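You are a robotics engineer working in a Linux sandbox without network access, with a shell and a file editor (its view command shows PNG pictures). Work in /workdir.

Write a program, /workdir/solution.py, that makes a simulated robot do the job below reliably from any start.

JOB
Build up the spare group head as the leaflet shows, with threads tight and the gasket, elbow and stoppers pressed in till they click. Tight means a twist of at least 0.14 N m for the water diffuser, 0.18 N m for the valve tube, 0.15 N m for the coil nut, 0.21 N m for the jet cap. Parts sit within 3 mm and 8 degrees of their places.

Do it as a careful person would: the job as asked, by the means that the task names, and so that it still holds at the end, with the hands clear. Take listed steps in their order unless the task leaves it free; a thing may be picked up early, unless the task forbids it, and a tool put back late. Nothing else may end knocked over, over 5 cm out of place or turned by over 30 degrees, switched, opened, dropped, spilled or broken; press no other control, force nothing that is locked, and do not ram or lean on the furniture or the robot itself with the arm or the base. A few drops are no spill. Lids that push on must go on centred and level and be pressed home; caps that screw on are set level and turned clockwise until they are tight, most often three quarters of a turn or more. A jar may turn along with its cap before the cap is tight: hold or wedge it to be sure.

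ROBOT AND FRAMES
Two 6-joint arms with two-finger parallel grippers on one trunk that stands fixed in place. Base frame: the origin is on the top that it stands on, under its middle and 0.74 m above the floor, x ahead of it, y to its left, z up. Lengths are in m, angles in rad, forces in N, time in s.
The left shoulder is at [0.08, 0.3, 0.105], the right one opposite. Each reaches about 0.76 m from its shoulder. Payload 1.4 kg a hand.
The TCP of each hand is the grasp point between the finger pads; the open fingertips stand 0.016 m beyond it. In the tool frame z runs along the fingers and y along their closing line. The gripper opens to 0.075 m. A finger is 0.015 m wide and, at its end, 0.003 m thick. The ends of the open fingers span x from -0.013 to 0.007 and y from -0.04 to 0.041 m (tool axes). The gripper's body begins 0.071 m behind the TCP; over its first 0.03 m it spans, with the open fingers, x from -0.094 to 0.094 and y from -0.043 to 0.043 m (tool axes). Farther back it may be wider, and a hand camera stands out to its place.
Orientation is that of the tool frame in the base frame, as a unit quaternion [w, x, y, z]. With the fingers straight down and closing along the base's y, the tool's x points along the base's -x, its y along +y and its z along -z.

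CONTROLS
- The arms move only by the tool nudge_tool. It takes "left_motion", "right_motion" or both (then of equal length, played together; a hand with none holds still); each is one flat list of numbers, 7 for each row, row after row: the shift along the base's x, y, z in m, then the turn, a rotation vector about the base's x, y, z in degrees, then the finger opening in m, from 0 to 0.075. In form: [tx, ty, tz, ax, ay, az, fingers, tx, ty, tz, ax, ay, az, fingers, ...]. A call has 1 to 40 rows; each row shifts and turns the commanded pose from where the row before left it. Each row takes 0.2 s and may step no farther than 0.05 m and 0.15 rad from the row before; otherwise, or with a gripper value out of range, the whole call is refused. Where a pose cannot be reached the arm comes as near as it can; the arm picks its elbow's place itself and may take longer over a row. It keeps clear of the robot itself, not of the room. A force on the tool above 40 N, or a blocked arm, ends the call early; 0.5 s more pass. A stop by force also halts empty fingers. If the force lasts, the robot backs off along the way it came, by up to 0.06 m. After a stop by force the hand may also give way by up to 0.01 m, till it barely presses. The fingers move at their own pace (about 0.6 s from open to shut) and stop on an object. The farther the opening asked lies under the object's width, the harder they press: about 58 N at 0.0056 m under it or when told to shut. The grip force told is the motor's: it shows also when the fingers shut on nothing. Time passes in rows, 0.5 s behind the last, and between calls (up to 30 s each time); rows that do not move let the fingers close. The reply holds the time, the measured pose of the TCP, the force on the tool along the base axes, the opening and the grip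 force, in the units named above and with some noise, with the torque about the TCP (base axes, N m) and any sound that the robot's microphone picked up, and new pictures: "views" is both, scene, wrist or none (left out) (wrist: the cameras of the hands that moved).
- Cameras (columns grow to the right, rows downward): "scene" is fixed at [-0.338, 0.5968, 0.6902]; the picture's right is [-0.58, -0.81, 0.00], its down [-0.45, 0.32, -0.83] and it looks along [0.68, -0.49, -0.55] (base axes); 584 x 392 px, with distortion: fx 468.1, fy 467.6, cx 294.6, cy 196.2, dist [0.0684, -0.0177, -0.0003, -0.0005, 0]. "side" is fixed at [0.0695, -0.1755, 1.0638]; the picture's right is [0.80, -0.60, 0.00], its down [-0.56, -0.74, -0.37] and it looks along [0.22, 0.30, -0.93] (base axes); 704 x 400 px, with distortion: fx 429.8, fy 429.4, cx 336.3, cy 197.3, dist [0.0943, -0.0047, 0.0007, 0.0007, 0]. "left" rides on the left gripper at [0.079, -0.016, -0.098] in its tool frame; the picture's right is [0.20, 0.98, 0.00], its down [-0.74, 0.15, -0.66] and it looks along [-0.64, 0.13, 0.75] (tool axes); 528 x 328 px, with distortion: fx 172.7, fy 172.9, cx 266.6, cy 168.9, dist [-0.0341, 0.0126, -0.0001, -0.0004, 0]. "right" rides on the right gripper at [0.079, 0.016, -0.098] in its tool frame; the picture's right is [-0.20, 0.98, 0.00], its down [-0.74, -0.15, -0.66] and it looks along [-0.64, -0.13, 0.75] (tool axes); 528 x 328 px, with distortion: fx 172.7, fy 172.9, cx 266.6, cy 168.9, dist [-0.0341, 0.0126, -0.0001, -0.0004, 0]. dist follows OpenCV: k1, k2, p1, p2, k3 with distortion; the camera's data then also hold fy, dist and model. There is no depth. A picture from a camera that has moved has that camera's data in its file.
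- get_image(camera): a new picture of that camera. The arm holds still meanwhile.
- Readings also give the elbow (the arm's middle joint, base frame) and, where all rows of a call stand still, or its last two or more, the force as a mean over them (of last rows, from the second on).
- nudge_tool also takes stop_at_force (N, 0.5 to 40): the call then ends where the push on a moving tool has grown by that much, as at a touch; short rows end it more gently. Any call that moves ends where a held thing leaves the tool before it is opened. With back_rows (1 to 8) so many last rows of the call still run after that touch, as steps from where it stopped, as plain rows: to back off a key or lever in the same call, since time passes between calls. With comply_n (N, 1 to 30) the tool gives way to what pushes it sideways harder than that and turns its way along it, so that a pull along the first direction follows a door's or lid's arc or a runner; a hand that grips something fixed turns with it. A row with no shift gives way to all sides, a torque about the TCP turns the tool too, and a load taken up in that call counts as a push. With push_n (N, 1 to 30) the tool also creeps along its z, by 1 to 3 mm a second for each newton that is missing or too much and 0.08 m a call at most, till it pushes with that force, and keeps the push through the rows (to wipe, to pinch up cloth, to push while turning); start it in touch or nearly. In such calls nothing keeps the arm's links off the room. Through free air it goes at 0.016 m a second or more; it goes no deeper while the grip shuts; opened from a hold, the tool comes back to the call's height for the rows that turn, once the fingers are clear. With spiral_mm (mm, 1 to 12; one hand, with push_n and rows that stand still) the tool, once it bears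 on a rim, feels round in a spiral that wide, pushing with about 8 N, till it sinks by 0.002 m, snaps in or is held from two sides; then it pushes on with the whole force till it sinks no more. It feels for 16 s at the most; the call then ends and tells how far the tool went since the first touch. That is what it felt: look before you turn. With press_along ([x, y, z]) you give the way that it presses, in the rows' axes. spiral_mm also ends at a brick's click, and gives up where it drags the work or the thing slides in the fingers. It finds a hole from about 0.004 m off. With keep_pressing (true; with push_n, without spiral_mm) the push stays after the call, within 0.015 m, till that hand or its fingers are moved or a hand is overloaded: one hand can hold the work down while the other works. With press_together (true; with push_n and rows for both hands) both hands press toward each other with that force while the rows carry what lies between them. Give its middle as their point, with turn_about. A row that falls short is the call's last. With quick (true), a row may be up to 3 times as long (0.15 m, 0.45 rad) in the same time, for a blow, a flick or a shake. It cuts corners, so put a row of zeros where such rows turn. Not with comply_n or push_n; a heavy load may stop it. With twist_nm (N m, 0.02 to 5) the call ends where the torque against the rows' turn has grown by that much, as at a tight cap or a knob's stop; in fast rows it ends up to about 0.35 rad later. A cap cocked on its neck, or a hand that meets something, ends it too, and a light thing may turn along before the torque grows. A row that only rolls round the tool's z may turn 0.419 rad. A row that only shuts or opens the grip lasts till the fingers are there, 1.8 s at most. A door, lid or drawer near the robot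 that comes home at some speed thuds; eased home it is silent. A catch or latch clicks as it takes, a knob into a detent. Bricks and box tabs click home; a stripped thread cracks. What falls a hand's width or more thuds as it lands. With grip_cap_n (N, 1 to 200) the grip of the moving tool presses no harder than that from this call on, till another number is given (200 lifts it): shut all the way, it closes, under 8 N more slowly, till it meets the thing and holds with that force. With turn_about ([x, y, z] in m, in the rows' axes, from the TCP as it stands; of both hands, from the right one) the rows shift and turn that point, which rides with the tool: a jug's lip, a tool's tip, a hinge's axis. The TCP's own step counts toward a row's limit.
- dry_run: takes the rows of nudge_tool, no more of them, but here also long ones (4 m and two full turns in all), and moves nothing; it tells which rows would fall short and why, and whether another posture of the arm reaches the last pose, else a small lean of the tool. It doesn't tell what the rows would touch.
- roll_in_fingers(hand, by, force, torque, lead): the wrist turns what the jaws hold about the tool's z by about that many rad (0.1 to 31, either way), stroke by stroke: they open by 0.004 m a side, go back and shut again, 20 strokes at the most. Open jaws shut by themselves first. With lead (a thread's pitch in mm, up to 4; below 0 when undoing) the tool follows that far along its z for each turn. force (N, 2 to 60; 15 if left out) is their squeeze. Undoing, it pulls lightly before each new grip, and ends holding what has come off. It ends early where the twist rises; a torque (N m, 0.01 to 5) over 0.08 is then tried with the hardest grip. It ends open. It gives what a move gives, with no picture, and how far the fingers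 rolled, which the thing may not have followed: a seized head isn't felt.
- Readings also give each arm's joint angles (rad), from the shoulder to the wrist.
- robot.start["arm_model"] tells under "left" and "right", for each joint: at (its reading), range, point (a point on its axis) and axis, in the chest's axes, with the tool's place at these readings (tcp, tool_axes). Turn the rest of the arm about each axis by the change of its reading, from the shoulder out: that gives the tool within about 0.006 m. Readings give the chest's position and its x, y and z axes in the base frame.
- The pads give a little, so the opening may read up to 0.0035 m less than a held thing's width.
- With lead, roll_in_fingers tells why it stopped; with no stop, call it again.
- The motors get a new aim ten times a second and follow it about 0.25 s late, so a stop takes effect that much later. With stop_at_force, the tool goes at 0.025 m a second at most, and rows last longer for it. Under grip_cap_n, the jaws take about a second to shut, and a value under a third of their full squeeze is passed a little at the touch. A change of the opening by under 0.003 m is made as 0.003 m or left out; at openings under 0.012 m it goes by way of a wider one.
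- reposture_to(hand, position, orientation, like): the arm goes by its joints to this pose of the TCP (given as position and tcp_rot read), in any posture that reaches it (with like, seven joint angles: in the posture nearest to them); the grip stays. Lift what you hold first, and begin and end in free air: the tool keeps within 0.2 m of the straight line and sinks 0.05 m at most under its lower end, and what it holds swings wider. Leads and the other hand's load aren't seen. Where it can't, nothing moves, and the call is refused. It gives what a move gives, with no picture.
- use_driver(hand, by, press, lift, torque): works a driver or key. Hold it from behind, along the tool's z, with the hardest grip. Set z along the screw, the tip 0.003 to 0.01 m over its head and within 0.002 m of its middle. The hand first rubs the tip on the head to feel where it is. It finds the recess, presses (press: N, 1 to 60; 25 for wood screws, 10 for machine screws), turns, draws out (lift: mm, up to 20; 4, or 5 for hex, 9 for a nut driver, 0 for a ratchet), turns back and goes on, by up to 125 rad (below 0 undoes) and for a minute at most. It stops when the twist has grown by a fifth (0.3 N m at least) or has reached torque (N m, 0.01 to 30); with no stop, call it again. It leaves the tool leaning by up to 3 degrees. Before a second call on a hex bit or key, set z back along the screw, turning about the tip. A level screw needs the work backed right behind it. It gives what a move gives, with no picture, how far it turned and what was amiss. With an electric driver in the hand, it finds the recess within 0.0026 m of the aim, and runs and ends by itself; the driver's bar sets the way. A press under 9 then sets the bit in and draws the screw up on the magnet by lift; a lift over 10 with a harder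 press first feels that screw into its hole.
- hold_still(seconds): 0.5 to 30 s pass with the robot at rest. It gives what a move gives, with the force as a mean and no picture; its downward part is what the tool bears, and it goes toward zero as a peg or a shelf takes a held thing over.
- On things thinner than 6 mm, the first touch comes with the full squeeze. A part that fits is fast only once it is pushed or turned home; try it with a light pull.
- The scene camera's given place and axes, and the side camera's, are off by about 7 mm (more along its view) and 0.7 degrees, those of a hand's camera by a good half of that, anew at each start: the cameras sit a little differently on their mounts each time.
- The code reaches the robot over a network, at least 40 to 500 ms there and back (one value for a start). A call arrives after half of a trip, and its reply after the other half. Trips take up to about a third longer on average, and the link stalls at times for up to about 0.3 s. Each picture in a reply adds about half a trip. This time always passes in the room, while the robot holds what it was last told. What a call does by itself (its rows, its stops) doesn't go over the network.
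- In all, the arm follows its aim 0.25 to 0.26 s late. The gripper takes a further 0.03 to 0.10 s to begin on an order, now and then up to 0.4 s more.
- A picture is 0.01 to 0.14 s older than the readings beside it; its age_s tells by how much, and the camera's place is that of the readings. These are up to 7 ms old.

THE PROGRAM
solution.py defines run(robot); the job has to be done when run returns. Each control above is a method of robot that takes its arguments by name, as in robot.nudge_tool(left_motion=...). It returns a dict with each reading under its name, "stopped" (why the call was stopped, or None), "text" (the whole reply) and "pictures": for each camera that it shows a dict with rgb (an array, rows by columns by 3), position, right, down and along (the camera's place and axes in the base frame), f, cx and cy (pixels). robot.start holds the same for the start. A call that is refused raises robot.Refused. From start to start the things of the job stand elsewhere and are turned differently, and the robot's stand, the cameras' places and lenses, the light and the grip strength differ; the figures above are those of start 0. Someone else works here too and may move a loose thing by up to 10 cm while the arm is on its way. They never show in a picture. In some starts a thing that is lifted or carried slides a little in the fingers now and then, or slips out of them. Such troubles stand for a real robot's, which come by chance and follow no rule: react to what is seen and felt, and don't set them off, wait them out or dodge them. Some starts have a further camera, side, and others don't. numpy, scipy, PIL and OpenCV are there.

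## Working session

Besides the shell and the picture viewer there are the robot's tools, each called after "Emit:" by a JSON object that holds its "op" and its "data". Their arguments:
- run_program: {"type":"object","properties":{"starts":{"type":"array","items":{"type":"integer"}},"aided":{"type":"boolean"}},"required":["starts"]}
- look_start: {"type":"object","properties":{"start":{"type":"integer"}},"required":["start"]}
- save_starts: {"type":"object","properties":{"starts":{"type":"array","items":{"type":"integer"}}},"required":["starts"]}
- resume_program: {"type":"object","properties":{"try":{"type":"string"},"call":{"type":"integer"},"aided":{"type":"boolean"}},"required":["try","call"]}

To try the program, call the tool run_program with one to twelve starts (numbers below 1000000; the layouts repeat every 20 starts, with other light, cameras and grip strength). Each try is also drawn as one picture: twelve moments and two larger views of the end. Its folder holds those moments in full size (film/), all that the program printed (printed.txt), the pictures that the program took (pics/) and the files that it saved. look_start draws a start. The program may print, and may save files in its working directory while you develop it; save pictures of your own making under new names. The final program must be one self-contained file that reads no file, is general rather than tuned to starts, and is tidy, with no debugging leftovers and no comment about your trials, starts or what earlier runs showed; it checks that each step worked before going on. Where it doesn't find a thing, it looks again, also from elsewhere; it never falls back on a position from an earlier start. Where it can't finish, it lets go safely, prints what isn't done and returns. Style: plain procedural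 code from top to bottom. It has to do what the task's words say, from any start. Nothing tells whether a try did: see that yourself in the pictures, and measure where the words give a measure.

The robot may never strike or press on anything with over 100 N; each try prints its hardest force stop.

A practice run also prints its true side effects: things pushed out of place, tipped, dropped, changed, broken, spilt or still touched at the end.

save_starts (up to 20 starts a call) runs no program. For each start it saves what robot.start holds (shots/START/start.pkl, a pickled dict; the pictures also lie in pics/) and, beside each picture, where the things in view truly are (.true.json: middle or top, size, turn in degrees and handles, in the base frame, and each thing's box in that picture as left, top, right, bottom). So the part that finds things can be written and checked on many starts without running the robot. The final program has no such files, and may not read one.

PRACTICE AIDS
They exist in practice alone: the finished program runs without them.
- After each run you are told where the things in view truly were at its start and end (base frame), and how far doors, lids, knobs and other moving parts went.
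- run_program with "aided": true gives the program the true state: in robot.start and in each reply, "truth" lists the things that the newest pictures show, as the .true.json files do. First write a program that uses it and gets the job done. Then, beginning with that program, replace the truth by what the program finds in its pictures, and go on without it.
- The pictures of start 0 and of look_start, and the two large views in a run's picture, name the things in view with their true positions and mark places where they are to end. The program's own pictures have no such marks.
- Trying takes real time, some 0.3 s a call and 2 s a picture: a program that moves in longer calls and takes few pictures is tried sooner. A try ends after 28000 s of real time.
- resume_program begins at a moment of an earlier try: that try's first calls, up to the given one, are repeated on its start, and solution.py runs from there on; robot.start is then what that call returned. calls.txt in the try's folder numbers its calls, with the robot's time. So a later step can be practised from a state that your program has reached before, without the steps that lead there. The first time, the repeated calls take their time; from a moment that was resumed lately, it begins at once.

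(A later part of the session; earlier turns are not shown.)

Emit:
{"op": "run_program", "data": {"starts": [104,105,106,107,108,109,110,111,112,113]}}

```text
start 104: the program ran to its end; ended at 2042 s after 849 calls; force stops 0; side effects: none; picture: runs/067_start104/film.png
truly, at the start (base frame, m): spare group head middle [0.275, 0.087, 0.028], turned 16.0 degrees; shower cup middle [0.253, 0.487, 0.016], turned -90.0 degrees; valve seal middle [0.243, 0.41, 0.02], turned -90.0 degrees; valve plunger middle [0.284, 0.383, 0.02], turned -69.0 degrees; solenoid coil middle [0.354, 0.375, 0.024], turned -90.0 degrees; coil washer middle [0.246, -0.067, 0.019], turned -90.0 degrees; flow jet middle [0.306, -0.27, 0.011], turned -170.0 degrees; jet strainer middle [0.234, -0.245, 0.017], turned -2.0 degrees; copper ring middle [0.356, -0.13, 0.019], turned -90.0 degrees; water diffuser middle [0.246, 0.353, 0.012], turned -90.0 degrees; blue gasket middle [0.348, 0.465, 0.01], turned 81.0 degrees; valve tube middle [0.301, 0.35, 0.041], turned -90.0 degrees; coil nut middle [0.301, -0.067, 0.011], turned -90.0 degrees; drain elbow middle [0.358, -0.067, 0.017], turned -90.0 degrees; jet cap middle [0.353, -0.203, 0.019], turned -90.0 degrees; red stopper middle [0.312, -0.224, 0.016], turned 121.0 degrees
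truly, at the end (base frame, m): spare group head middle [0.275, 0.087, 0.028], turned 16.0 degrees; shower cup middle [0.206, 0.067, 0.05], turned 174.0 degrees; valve seal middle [0.283, 0.089, 0.049], turned -169.0 degrees; valve plunger middle [0.284, 0.089, 0.062], turned -147.0 degrees; solenoid coil middle [0.284, 0.085, 0.079], turned 15.0 degrees; coil washer middle [0.283, 0.089, 0.098], turned -78.0 degrees; jet strainer middle [0.337, 0.106, 0.059], turned 62.0 degrees; copper ring middle [0.337, 0.105, 0.049], turned -80.0 degrees; water diffuser middle [0.206, 0.067, 0.05], turned -146.0 degrees; blue gasket middle [0.206, 0.067, 0.046], turned -32.0 degrees; valve tube middle [0.283, 0.089, 0.085], turned 159.0 degrees; coil nut middle [0.283, 0.089, 0.103], turned -83.0 degrees; drain elbow middle [0.281, 0.096, 0.121], turned 16.0 degrees; jet cap middle [0.337, 0.105, 0.063], turned -37.0 degrees; red stopper middle [0.371, 0.148, 0.048], turned 152.0 degrees; red stopper middle [0.389, 0.087, 0.047], turned 31.0 degrees
The group head is built up.

start 105: the program ran to its end; ended at 1658 s after 889 calls; force stops 0; side effects: none; picture: runs/067_start105/film.png
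truly, at the start (base frame, m): spare group head middle [0.222, -0.011, 0.028], turned 14.0 degrees; shower cup middle [0.203, 0.337, 0.016], turned -90.0 degrees; valve seal middle [0.193, 0.26, 0.02], turned -90.0 degrees; valve plunger middle [0.251, 0.257, 0.02], turned -90.0 degrees; solenoid coil middle [0.304, 0.225, 0.024], turned -90.0 degrees; coil washer middle [0.196, -0.217, 0.019], turned -90.0 degrees; flow jet middle [0.291, -0.39, 0.017], turned 162.0 degrees; jet strainer middle [0.206, -0.446, 0.011], turned -27.0 degrees; copper ring middle [0.306, -0.28, 0.019], turned -90.0 degrees; water diffuser middle [0.196, 0.203, 0.012], turned -90.0 degrees; blue gasket middle [0.293, 0.333, 0.01], turned -90.0 degrees; valve tube middle [0.251, 0.2, 0.041], turned -90.0 degrees; coil nut middle [0.251, -0.217, 0.011], turned -90.0 degrees; drain elbow middle [0.308, -0.217, 0.017], turned -90.0 degrees; jet cap middle [0.24, -0.336, 0.019], turned 113.0 degrees; red stopper middle [0.304, -0.336, 0.016], turned -156.0 degrees
truly, at the end (base frame, m): spare group head middle [0.222, -0.012, 0.028], turned 14.0 degrees; shower cup middle [0.152, -0.029, 0.05], turned 155.0 degrees; valve seal middle [0.229, -0.01, 0.049], turned 57.0 degrees; solenoid coil middle [0.23, -0.014, 0.079], turned 11.0 degrees; coil washer middle [0.229, -0.009, 0.098], turned -60.0 degrees; copper ring middle [0.284, 0.005, 0.049], turned 74.0 degrees; water diffuser middle [0.152, -0.03, 0.05], turned -82.0 degrees; blue gasket middle [0.152, -0.03, 0.046], turned 135.0 degrees; valve tube middle [0.229, -0.01, 0.085], turned -113.0 degrees; coil nut middle [0.229, -0.01, 0.103], turned -67.0 degrees; drain elbow middle [0.227, -0.003, 0.121], turned 16.0 degrees;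 jet cap middle [0.284, 0.004, 0.063], turned -140.0 degrees; red stopper middle [0.319, 0.047, 0.047], turned 99.0 degrees; red stopper middle [0.335, -0.015, 0.047], turned 54.0 degrees; orange t-shirt middle [0.263, 0.554, 0.036], its own corners (two of the hem, then the upper outer ends) [[0.208, 0.472, 0.006], [0.2, 0.638, 0.013], [0.236, 0.605, 0.015], [0.259, 0.523, 0.005]], the middle of its top edge [0.272, 0.614, 0.009], 19% lying open; laundry basket middle [0.256, 0.548, 0.023], turned -90.0 degrees
The group head is built up.

start 106: the program ran to its end; ended at 1482 s after 811 calls; force stops 0; side effects: none; picture: runs/067_start106/film.png
truly, at the start (base frame, m): spare group head middle [0.239, 0.019, 0.028], turned 15.0 degrees; shower cup middle [0.203, 0.337, 0.016], turned -90.0 degrees; valve seal middle [0.193, 0.26, 0.02], turned -90.0 degrees; valve plunger middle [0.262, 0.268, 0.02], turned 73.0 degrees; solenoid coil middle [0.304, 0.225, 0.024], turned -90.0 degrees; coil washer middle [0.196, -0.217, 0.019], turned -90.0 degrees; flow jet middle [0.196, -0.417, 0.011], turned -91.0 degrees; jet strainer middle [0.23, -0.446, 0.011], turned 66.0 degrees; copper ring middle [0.306, -0.28, 0.019], turned -90.0 degrees; water diffuser middle [0.196, 0.203, 0.012], turned -90.0 degrees; blue gasket middle [0.293, 0.333, 0.01], turned -90.0 degrees; valve tube middle [0.251, 0.2, 0.041], turned -90.0 degrees; coil nut middle [0.251, -0.217, 0.011], turned -90.0 degrees; drain elbow middle [0.308, -0.217, 0.017], turned -90.0 degrees; jet cap middle [0.258, -0.296, 0.019], turned -101.0 degrees; red stopper middle [0.308, -0.436, 0.01], turned -28.0 degrees
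truly, at the end (base frame, m): spare group head middle [0.239, 0.019, 0.028], turned 15.0 degrees; shower cup middle [0.169, -0.001, 0.05], turned 145.0 degrees; valve seal middle [0.246, 0.02, 0.049], turned -167.0 degrees; valve plunger middle [0.246, 0.021, 0.062], turned 92.0 degrees; solenoid coil middle [0.248, 0.016, 0.079], turned 14.0 degrees; coil washer middle [0.247, 0.02, 0.098], turned -35.0 degrees; jet strainer middle [0.301, 0.035, 0.059], turned 168.0 degrees; copper ring middle [0.301, 0.036, 0.049], turned -46.0 degrees; water diffuser middle [0.169, 0.0, 0.05], turned -154.0 degrees; blue gasket middle [0.169, 0.0, 0.046], turned 136.0 degrees; valve tube middle [0.247, 0.021, 0.085], turned -100.0 degrees; coil nut middle [0.247, 0.021, 0.103], turned -65.0 degrees; drain elbow middle [0.245, 0.027, 0.121], turned 15.0 degrees; jet cap middle [0.3, 0.036, 0.063], turned -76.0 degrees; red stopper middle [0.335, 0.078, 0.047], turned 8.0 degrees; red stopper middle [0.352, 0.017, 0.047], turned -120.0 degrees
The group head is built up.

start 107: the program ran to its end; ended at 1410 s after 726 calls; force stops 0; side effects: none; picture: runs/067_start107/film.png
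truly, at the start (base frame, m): spare group head middle [0.261, 0.023, 0.028], turned -113.0 degrees; shower cup middle [0.253, 0.387, 0.016], turned -90.0 degrees; valve seal middle [0.243, 0.31, 0.02], turned -90.0 degrees; valve plunger middle [0.34, 0.312, 0.02], turned 177.0 degrees; solenoid coil middle [0.354, 0.275, 0.024], turned -90.0 degrees; coil washer middle [0.246, -0.167, 0.019], turned -90.0 degrees; flow jet middle [0.293, -0.271, 0.017], turned -172.0 degrees; jet strainer middle [0.328, -0.342, 0.017], turned 161.0 degrees; copper ring middle [0.356, -0.23, 0.019], turned -90.0 degrees; water diffuser middle [0.246, 0.253, 0.012], turned -90.0 degrees; blue gasket middle [0.343, 0.383, 0.01], turned -90.0 degrees; valve tube middle [0.301, 0.25, 0.041], turned -90.0 degrees; coil nut middle [0.301, -0.167, 0.011], turned -90.0 degrees; drain elbow middle [0.358, -0.167, 0.017], turned -90.0 degrees; jet cap middle [0.353, -0.303, 0.019], turned -90.0 degrees; red stopper middle [0.259, -0.241, 0.016], turned -112.0 degrees
truly, at the end (base frame, m): spare group head middle [0.261, 0.023, 0.028], turned -113.0 degrees; shower cup middle [0.29, 0.09, 0.05], turned -153.0 degrees; valve seal middle [0.258, 0.016, 0.049], turned -145.0 degrees; valve plunger middle [0.258, 0.016, 0.062], turned 24.0 degrees; solenoid coil middle [0.253, 0.019, 0.079], turned -111.0 degrees; coil washer middle [0.258, 0.016, 0.098], turned -65.0 degrees; copper ring middle [0.236, -0.036, 0.049], turned -169.0 degrees; water diffuser middle [0.289, 0.089, 0.05], turned -122.0 degrees; blue gasket middle [0.289, 0.089, 0.046], turned 125.0 degrees; valve tube middle [0.258, 0.016, 0.085], turned -93.0 degrees; coil nut middle [0.258, 0.016, 0.103], turned -69.0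 degrees; drain elbow middle [0.264, 0.013, 0.121], turned -115.0 degrees; jet cap middle [0.236, -0.036, 0.063], turned -159.0 degrees; red stopper middle [0.248, -0.09, 0.047], turned -96.0 degrees; red stopper middle [0.189, -0.065, 0.047], turned 128.0 degrees; red napkin middle [0.264, -0.533, 0.018], its own corners [[0.197, -0.45, 0.005], [0.176, -0.61, 0.005], [0.356, -0.594, 0.005], [0.324, -0.449, 0.005]], 33% lying open
The group head is built up.

start 108: the program ran to its end; ended at 2119 s after 951 calls; force stops 0; side effects: none; picture: runs/067_start108/film.png
truly, at the start (base frame, m): spare group head middle [0.328, 0.155, 0.028], turned -67.0 degrees; shower cup middle [0.253, 0.487, 0.016], turned -90.0 degrees; valve seal middle [0.243, 0.41, 0.02], turned -90.0 degrees; valve plunger middle [0.278, 0.547, 0.014], turned -30.0 degrees; solenoid coil middle [0.354, 0.375, 0.024], turned -90.0 degrees; coil washer middle [0.246, -0.067, 0.019], turned -90.0 degrees; flow jet middle [0.257, -0.182, 0.017], turned 39.0 degrees; jet strainer middle [0.292, -0.169, 0.017], turned -167.0 degrees; copper ring middle [0.356, -0.13, 0.019], turned -90.0 degrees; water diffuser middle [0.246, 0.353, 0.012], turned -90.0 degrees; blue gasket middle [0.343, 0.483, 0.01], turned -90.0 degrees; valve tube middle [0.301, 0.35, 0.041], turned -90.0 degrees; coil nut middle [0.301, -0.067, 0.011], turned -90.0 degrees; drain elbow middle [0.358, -0.067, 0.017], turned -90.0 degrees; jet cap middle [0.353, -0.203, 0.019], turned -90.0 degrees; red stopper middle [0.274, -0.271, 0.01], turned -74.0 degrees
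truly, at the end (base frame, m): spare group head middle [0.328, 0.155, 0.028], turned -67.0 degrees; shower cup middle [0.299, 0.221, 0.05], turned -176.0 degrees; valve seal middle [0.331, 0.147, 0.049], turned 151.0 degrees; valve plunger middle [0.331, 0.147, 0.062], turned -166.0 degrees; solenoid coil middle [0.325, 0.146, 0.079], turned -69.0 degrees; coil washer middle [0.331, 0.147, 0.098], turned -60.0 degrees; flow jet middle [0.353, 0.095, 0.051], turned 50.0 degrees; jet strainer middle [0.353, 0.095, 0.059], turned -142.0 degrees; copper ring middle [0.353, 0.096, 0.049], turned -71.0 degrees; water diffuser middle [0.3, 0.221, 0.05], turned -137.0 degrees; blue gasket middle [0.3, 0.221, 0.046], turned -128.0 degrees; valve tube middle [0.331, 0.147, 0.085], turned 106.0 degrees; coil nut middle [0.331, 0.147, 0.103], turned -69.0 degrees; drain elbow middle [0.337, 0.15, 0.121], turned -68.0 degrees; jet cap middle [0.353, 0.096, 0.063], turned -44.0 degrees; red stopper middle [0.341, 0.042, 0.047], turned -20.0 degrees
The group head is built up.

start 109: the program ran to its end; ended at 1738 s after 805 calls; force stops 0; side effects: none; picture: runs/067_start109/film.png
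truly, at the start (base frame, m): spare group head middle [0.277, 0.125, 0.028], turned 24.0 degrees; shower cup middle [0.253, 0.487, 0.016], turned -90.0 degrees; valve seal middle [0.243, 0.41, 0.02], turned -90.0 degrees; valve plunger middle [0.322, 0.558, 0.014], turned 130.0 degrees; solenoid coil middle [0.354, 0.375, 0.024], turned -90.0 degrees; coil washer middle [0.246, -0.067, 0.019], turned -90.0 degrees; flow jet middle [0.232, -0.19, 0.017], turned -75.0 degrees; jet strainer middle [0.264, -0.184, 0.017], turned -64.0 degrees; copper ring middle [0.356, -0.13, 0.019], turned -90.0 degrees; water diffuser middle [0.246, 0.353, 0.012], turned -90.0 degrees; blue gasket middle [0.343, 0.483, 0.01], turned -90.0 degrees; valve tube middle [0.301, 0.35, 0.041], turned -90.0 degrees; coil nut middle [0.301, -0.067, 0.011], turned -90.0 degrees; drain elbow middle [0.358, -0.067, 0.017], turned -90.0 degrees; jet cap middle [0.282, -0.125, 0.019], turned -8.0 degrees; red stopper middle [0.235, -0.224, 0.016], turned -108.0 degrees
truly, at the end (base frame, m): spare group head middle [0.277, 0.125, 0.028], turned 24.0 degrees; shower cup middle [0.211, 0.096, 0.05], turned 173.0 degrees; valve seal middle [0.284, 0.128, 0.049], turned -160.0 degrees; valve plunger middle [0.285, 0.128, 0.062], turned 11.0 degrees; solenoid coil middle [0.285, 0.124, 0.079], turned 22.0 degrees; coil washer middle [0.284, 0.128, 0.098], turned -70.0 degrees; jet strainer middle [0.335, 0.151, 0.059], turned -20.0 degrees; copper ring middle [0.335, 0.15, 0.049], turned -40.0 degrees; water diffuser middle [0.211, 0.096, 0.05], turned -164.0 degrees; blue gasket middle [0.211, 0.096, 0.046], turned 151.0 degrees; valve tube middle [0.284, 0.128, 0.085], turned 163.0 degrees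; coil nut middle [0.284, 0.128, 0.103], turned -69.0 degrees; drain elbow middle [0.282, 0.134, 0.121], turned 23.0 degrees; jet cap middle [0.336, 0.15, 0.063], turned -90.0 degrees; red stopper middle [0.364, 0.198, 0.047], turned -58.0 degrees; red stopper middle [0.39, 0.139, 0.047], turned 91.0 degrees
The group head is built up.

start 110: the program ran to its end; ended at 1362 s after 717 calls; force stops 0; side effects: none; picture: runs/067_start110/film.png
truly, at the start (base frame, m): spare group head middle [0.257, 0.02, 0.028], turned 40.0 degrees; shower cup middle [0.249, 0.383, 0.016], turned -88.0 degrees; valve seal middle [0.243, 0.306, 0.02], turned -88.0 degrees; valve plunger middle [0.284, 0.33, 0.02], turned -31.0 degrees; solenoid coil middle [0.355, 0.276, 0.024], turned -88.0 degrees; coil washer middle [0.246, -0.167, 0.019], turned -90.0 degrees; flow jet middle [0.323, -0.382, 0.011], turned 119.0 degrees; jet strainer middle [0.294, -0.304, 0.017], turned 118.0 degrees; copper ring middle [0.356, -0.23, 0.019], turned -90.0 degrees; water diffuser middle [0.248, 0.249, 0.012], turned -88.0 degrees; blue gasket middle [0.339, 0.383, 0.01], turned -88.0 degrees; valve tube middle [0.303, 0.249, 0.041], turned -88.0 degrees; coil nut middle [0.301, -0.167, 0.011], turned -90.0 degrees; drain elbow middle [0.358, -0.167, 0.017], turned -90.0 degrees; jet cap middle [0.234, -0.321, 0.019], turned -84.0 degrees; red stopper middle [0.285, -0.398, 0.01], turned 42.0 degrees
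truly, at the end (base frame, m): spare group head middle [0.257, 0.02, 0.028], turned 40.0 degrees; shower cup middle [0.202, -0.026, 0.05], turned 173.0 degrees; valve seal middle [0.263, 0.025, 0.049], turned -138.0 degrees; valve plunger middle [0.263, 0.025, 0.062], turned -91.0 degrees; solenoid coil middle [0.266, 0.021, 0.079], turned 38.0 degrees; coil washer middle [0.263, 0.025, 0.098], turned -82.0 degrees; jet strainer middle [0.305, 0.062, 0.059], turned 178.0 degrees; copper ring middle [0.306, 0.061, 0.049], turned 86.0 degrees; water diffuser middle [0.202, -0.026, 0.05], turned -163.0 degrees; blue gasket middle [0.202, -0.026, 0.046], turned 155.0 degrees; valve tube middle [0.263, 0.025, 0.085], turned -92.0 degrees; coil nut middle [0.263, 0.025, 0.103], turned -70.0 degrees; drain elbow middle [0.259, 0.031, 0.121], turned 39.0 degrees; jet cap middle [0.306, 0.061, 0.063], turned -157.0 degrees; red stopper middle [0.32, 0.115, 0.047], turned -11.0 degrees; red napkin middle [0.264, -0.533, 0.018], its own corners [[0.197, -0.45, 0.005], [0.176, -0.61, 0.005], [0.356, -0.594, 0.005], [0.324, -0.449, 0.005]], 33% lying open
The group head is built up.

start 111: the program ran to its end; ended at 1475 s after 763 calls; force stops 1, the hardest at 40 N; side effects: none; picture: runs/067_start111/film.png
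truly, at the start (base frame, m): spare group head middle [0.218, 0.142, 0.028], turned -6.0 degrees; shower cup middle [0.253, 0.437, 0.016], turned -90.0 degrees; valve seal middle [0.243, 0.36, 0.02], turned -90.0 degrees; valve plunger middle [0.357, 0.369, 0.02], turned -44.0 degrees; solenoid coil middle [0.354, 0.325, 0.024], turned -90.0 degrees; coil washer middle [0.246, -0.117, 0.019], turned -90.0 degrees; flow jet middle [0.285, -0.232, 0.017], turned 178.0 degrees; jet strainer middle [0.237, -0.343, 0.011], turned -141.0 degrees; copper ring middle [0.356, -0.18, 0.019], turned -90.0 degrees; water diffuser middle [0.246, 0.303, 0.012], turned -90.0 degrees; blue gasket middle [0.343, 0.433, 0.01], turned -90.0 degrees; valve tube middle [0.301, 0.3, 0.041], turned -90.0 degrees; coil nut middle [0.301, -0.117, 0.011], turned -90.0 degrees; drain elbow middle [0.358, -0.117, 0.017], turned -90.0 degrees; jet cap middle [0.318, -0.341, 0.013], turned 78.0 degrees; red stopper middle [0.266, -0.179, 0.016], turned 26.0 degrees
truly, at the end (base frame, m): spare group head middle [0.218, 0.142, 0.028], turned -6.0 degrees; shower cup middle [0.147, 0.149, 0.05], turned 176.0 degrees; valve seal middle [0.225, 0.141, 0.049], turned -157.0 degrees; valve plunger middle [0.226, 0.142, 0.062], turned 171.0 degrees; solenoid coil middle [0.225, 0.137, 0.079], turned -10.0 degrees; coil washer middle [0.226, 0.141, 0.098], turned -79.0 degrees; flow jet middle [0.282, 0.135, 0.051], turned -144.0 degrees; jet strainer middle [0.282, 0.135, 0.059], turned -39.0 degrees; copper ring middle [0.281, 0.135, 0.049], turned -43.0 degrees; water diffuser middle [0.146, 0.149, 0.05], turned -146.0 degrees; blue gasket middle [0.146, 0.149, 0.046], turned 176.0 degrees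; valve tube middle [0.226, 0.141, 0.085], turned 153.0 degrees; coil nut middle [0.226, 0.141, 0.103], turned -87.0 degrees; drain elbow middle [0.226, 0.148, 0.121], turned -5.0 degrees; jet cap middle [0.282, 0.135, 0.063], turned 149.0 degrees; red stopper middle [0.323, 0.099, 0.047], turned 49.0 degrees
The group head is built up.

start 112: the program ran to its end; ended at 1634 s after 803 calls; force stops 0; side effects: none; picture: runs/067_start112/film.png
truly, at the start (base frame, m): spare group head middle [0.282, 0.146, 0.028], turned -51.0 degrees; shower cup middle [0.241, 0.482, 0.016], turned -177.0 degrees; valve seal middle [0.243, 0.403, 0.02], turned -91.0 degrees; valve plunger middle [0.301, 0.399, 0.02], turned -91.0 degrees; solenoid coil middle [0.354, 0.367, 0.024], turned -91.0 degrees; coil washer middle [0.246, -0.067, 0.019], turned -90.0 degrees; flow jet middle [0.294, -0.285, 0.011], turned 32.0 degrees; jet strainer middle [0.244, -0.151, 0.017], turned -82.0 degrees; copper ring middle [0.356, -0.13, 0.019], turned -90.0 degrees; water diffuser middle [0.245, 0.346, 0.012], turned -91.0 degrees; blue gasket middle [0.344, 0.475, 0.01], turned -91.0 degrees; valve tube middle [0.3, 0.342, 0.041], turned -91.0 degrees; coil nut middle [0.301, -0.067, 0.011], turned -90.0 degrees; drain elbow middle [0.358, -0.067, 0.017], turned -90.0 degrees; jet cap middle [0.365, -0.206, 0.019], turned -123.0 degrees; red stopper middle [0.353, -0.296, 0.01], turned -168.0 degrees
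truly, at the end (base frame, m): spare group head middle [0.285, 0.149, 0.028], turned -49.0 degrees; shower cup middle [0.237, 0.203, 0.05], turned 123.0 degrees; valve seal middle [0.29, 0.144, 0.049], turned -162.0 degrees; valve plunger middle [0.29, 0.144, 0.062], turned 168.0 degrees; solenoid coil middle [0.286, 0.141, 0.079], turned -50.0 degrees; coil washer middle [0.291, 0.143, 0.098], turned -62.0 degrees; jet strainer middle [0.327, 0.102, 0.059], turned -50.0 degrees; copper ring middle [0.328, 0.102, 0.049], turned -115.0 degrees; water diffuser middle [0.238, 0.204, 0.05], turned 179.0 degrees; blue gasket middle [0.238, 0.204, 0.046], turned -180.0 degrees; valve tube middle [0.29, 0.143, 0.085], turned 156.0 degrees; coil nut middle [0.29, 0.143, 0.103], turned -77.0 degrees; drain elbow middle [0.296, 0.148, 0.121], turned -49.0 degrees; jet cap middle [0.327, 0.101, 0.063], turned -93.0 degrees; red stopper middle [0.333, 0.046, 0.047], turned -135.0 degrees; red stopper middle [0.381, 0.089, 0.047], turned 56.0 degrees
The group head is built up.

start 113: the program ran to its end; ended at 1460 s after 743 calls; force stops 0; side effects: none; picture: runs/067_start113/film.png
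truly, at the start (base frame, m): spare group head middle [0.237, 0.014, 0.028], turned -174.0 degrees; shower cup middle [0.242, 0.378, 0.016], turned -86.0 degrees; valve seal middle [0.238, 0.301, 0.02], turned -86.0 degrees; valve plunger middle [0.276, 0.332, 0.02], turned 5.0 degrees; solenoid coil middle [0.351, 0.274, 0.024], turned -86.0 degrees; coil washer middle [0.246, -0.167, 0.019], turned -90.0 degrees; flow jet middle [0.242, -0.322, 0.017], turned -3.0 degrees; jet strainer middle [0.358, -0.305, 0.017], turned 80.0 degrees; copper ring middle [0.356, -0.23, 0.019], turned -90.0 degrees; water diffuser middle [0.245, 0.244, 0.012], turned -86.0 degrees; blue gasket middle [0.344, 0.394, 0.01], turned -69.0 degrees; valve tube middle [0.301, 0.245, 0.041], turned -86.0 degrees; coil nut middle [0.301, -0.167, 0.011], turned -90.0 degrees; drain elbow middle [0.358, -0.167, 0.017], turned -90.0 degrees; jet cap middle [0.366, -0.396, 0.013], turned 94.0 degrees; red stopper middle [0.287, -0.345, 0.016], turned 114.0 degrees
truly, at the end (base frame, m): spare group head middle [0.237, 0.014, 0.028], turned -174.0 degrees; shower cup middle [0.308, 0.021, 0.05], turned -159.0 degrees; valve seal middle [0.229, 0.013, 0.049], turned -151.0 degrees; valve plunger middle [0.228, 0.013, 0.062], turned -70.0 degrees; solenoid coil middle [0.229, 0.018, 0.079], turned -176.0 degrees; coil washer middle [0.229, 0.013, 0.098], turned -85.0 degrees; flow jet middle [0.173, 0.008, 0.051], turned 97.0 degrees; copper ring middle [0.173, 0.008, 0.049], turned -147.0 degrees; water diffuser middle [0.308, 0.021, 0.05], turned -129.0 degrees; blue gasket middle [0.308, 0.021, 0.046], turned 131.0 degrees; valve tube middle [0.229, 0.013, 0.085], turned -107.0 degrees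; coil nut middle [0.229, 0.013, 0.103], turned -75.0 degrees; drain elbow middle [0.229, 0.006, 0.121], turned -174.0 degrees; jet cap middle [0.173, 0.008, 0.063], turned -90.0 degrees; red stopper middle [0.125, 0.035, 0.047], turned -158.0 degrees; red stopper middle [0.131, -0.029, 0.047], turned -151.0 degrees
The group head is built up.
```

```bash
cd /workdir; cmp solution.py dev/sol_067.py && echo same; ls runs/067_start108/film; python - <<'E'
import cv2,numpy as np
ims=[]
for k in range(104,114):
    a=cv2.imread('runs/067_start%d/film.png'%k);h=a.shape[0]
    b=a[600:,:640].copy();cv2.putText(b,str(k),(25,30),0,1,(0,255,255),2);ims.append(b)
cv2.imwrite('/tmp/e1.png',np.vstack([np.hstack(ims[0:3]),np.hstack(ims[3:6])]))
cv2.imwrite('/tmp/e2.png',np.vstack([np.hstack(ims[6:8]),np.hstack(ims[8:10])]))
E
for k in $(seq 104 113); do echo "== $k: $(grep -v -E '^[0-9]+ [0-9.]+ s nudge_tool$' runs/067_start$k/calls.txt | cut -c1-200 | head -8)"; done
```

```text
same
00_0s.png
01_55s.png
02_127s.png
03_211s.png
04_340s.png
05_522s.png
06_725s.png
07_1005s.png
08_1241s.png
09_1528s.png
10_1783s.png
11_2119s.png
== 104: 
== 105: 
== 106: 
== 107: 
== 108: 
== 109: 
== 110: 
== 111: 
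== 112: 
== 113: 
```

View /tmp/e1.png

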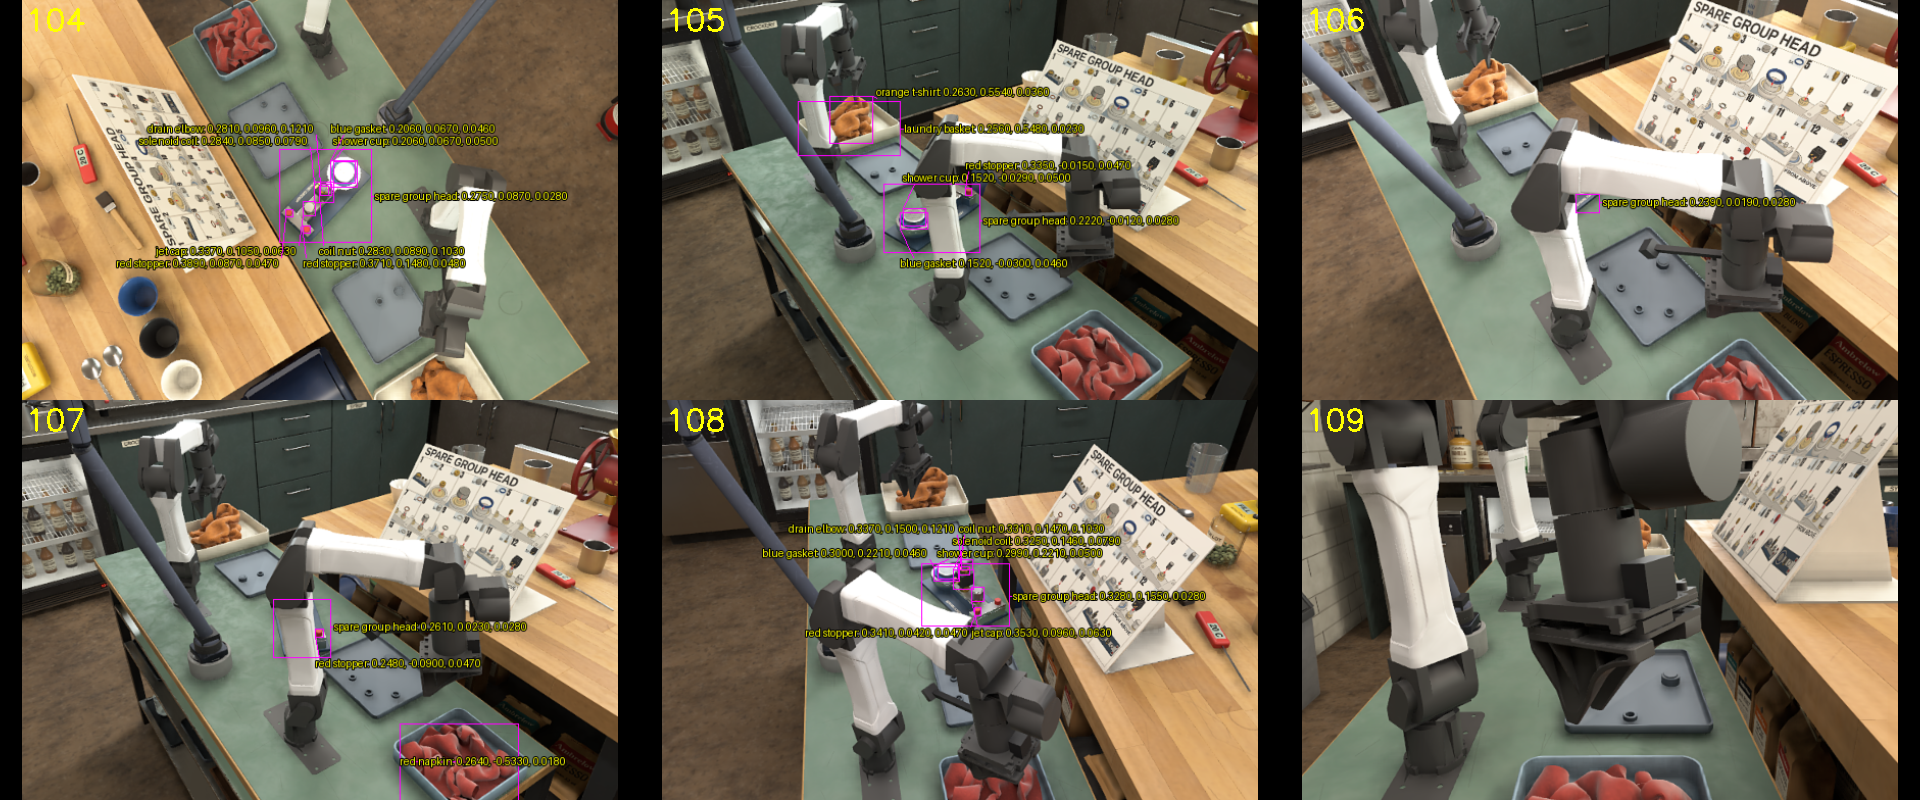

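View /tmp/e2.png

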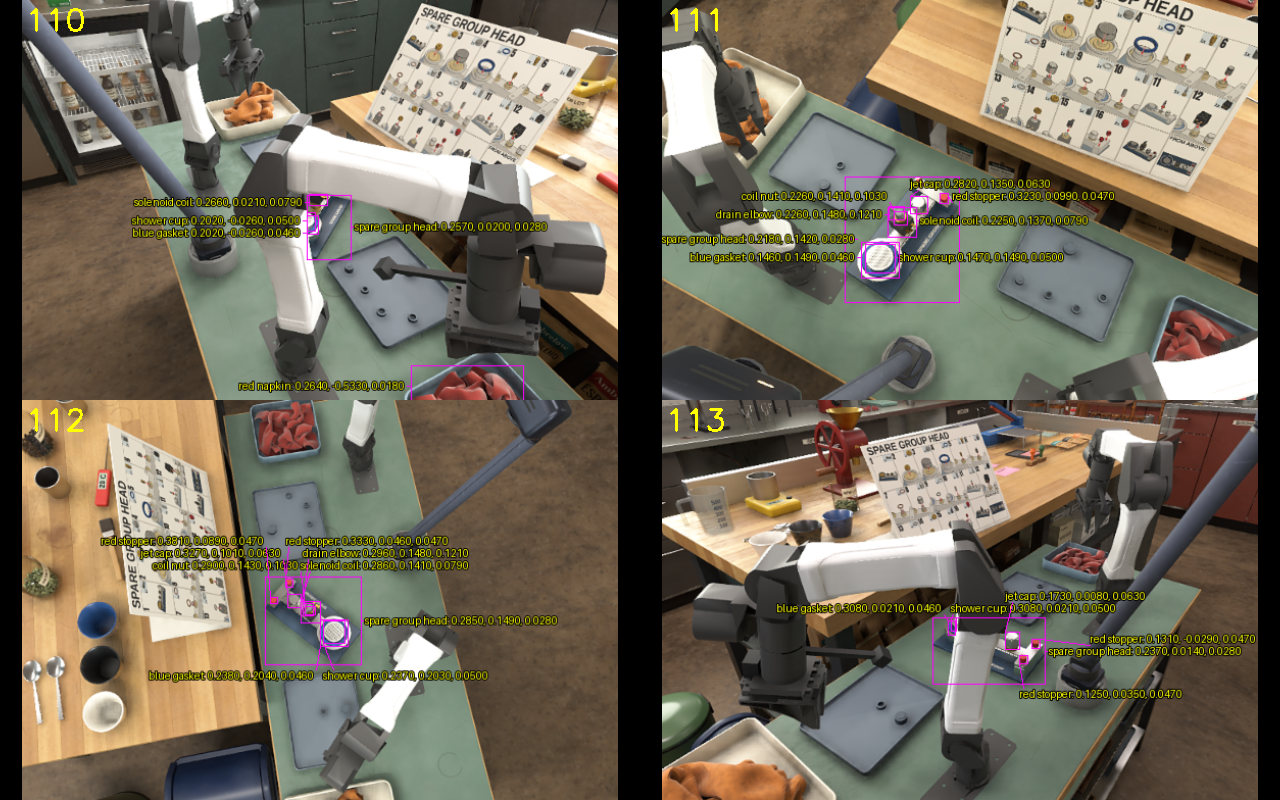

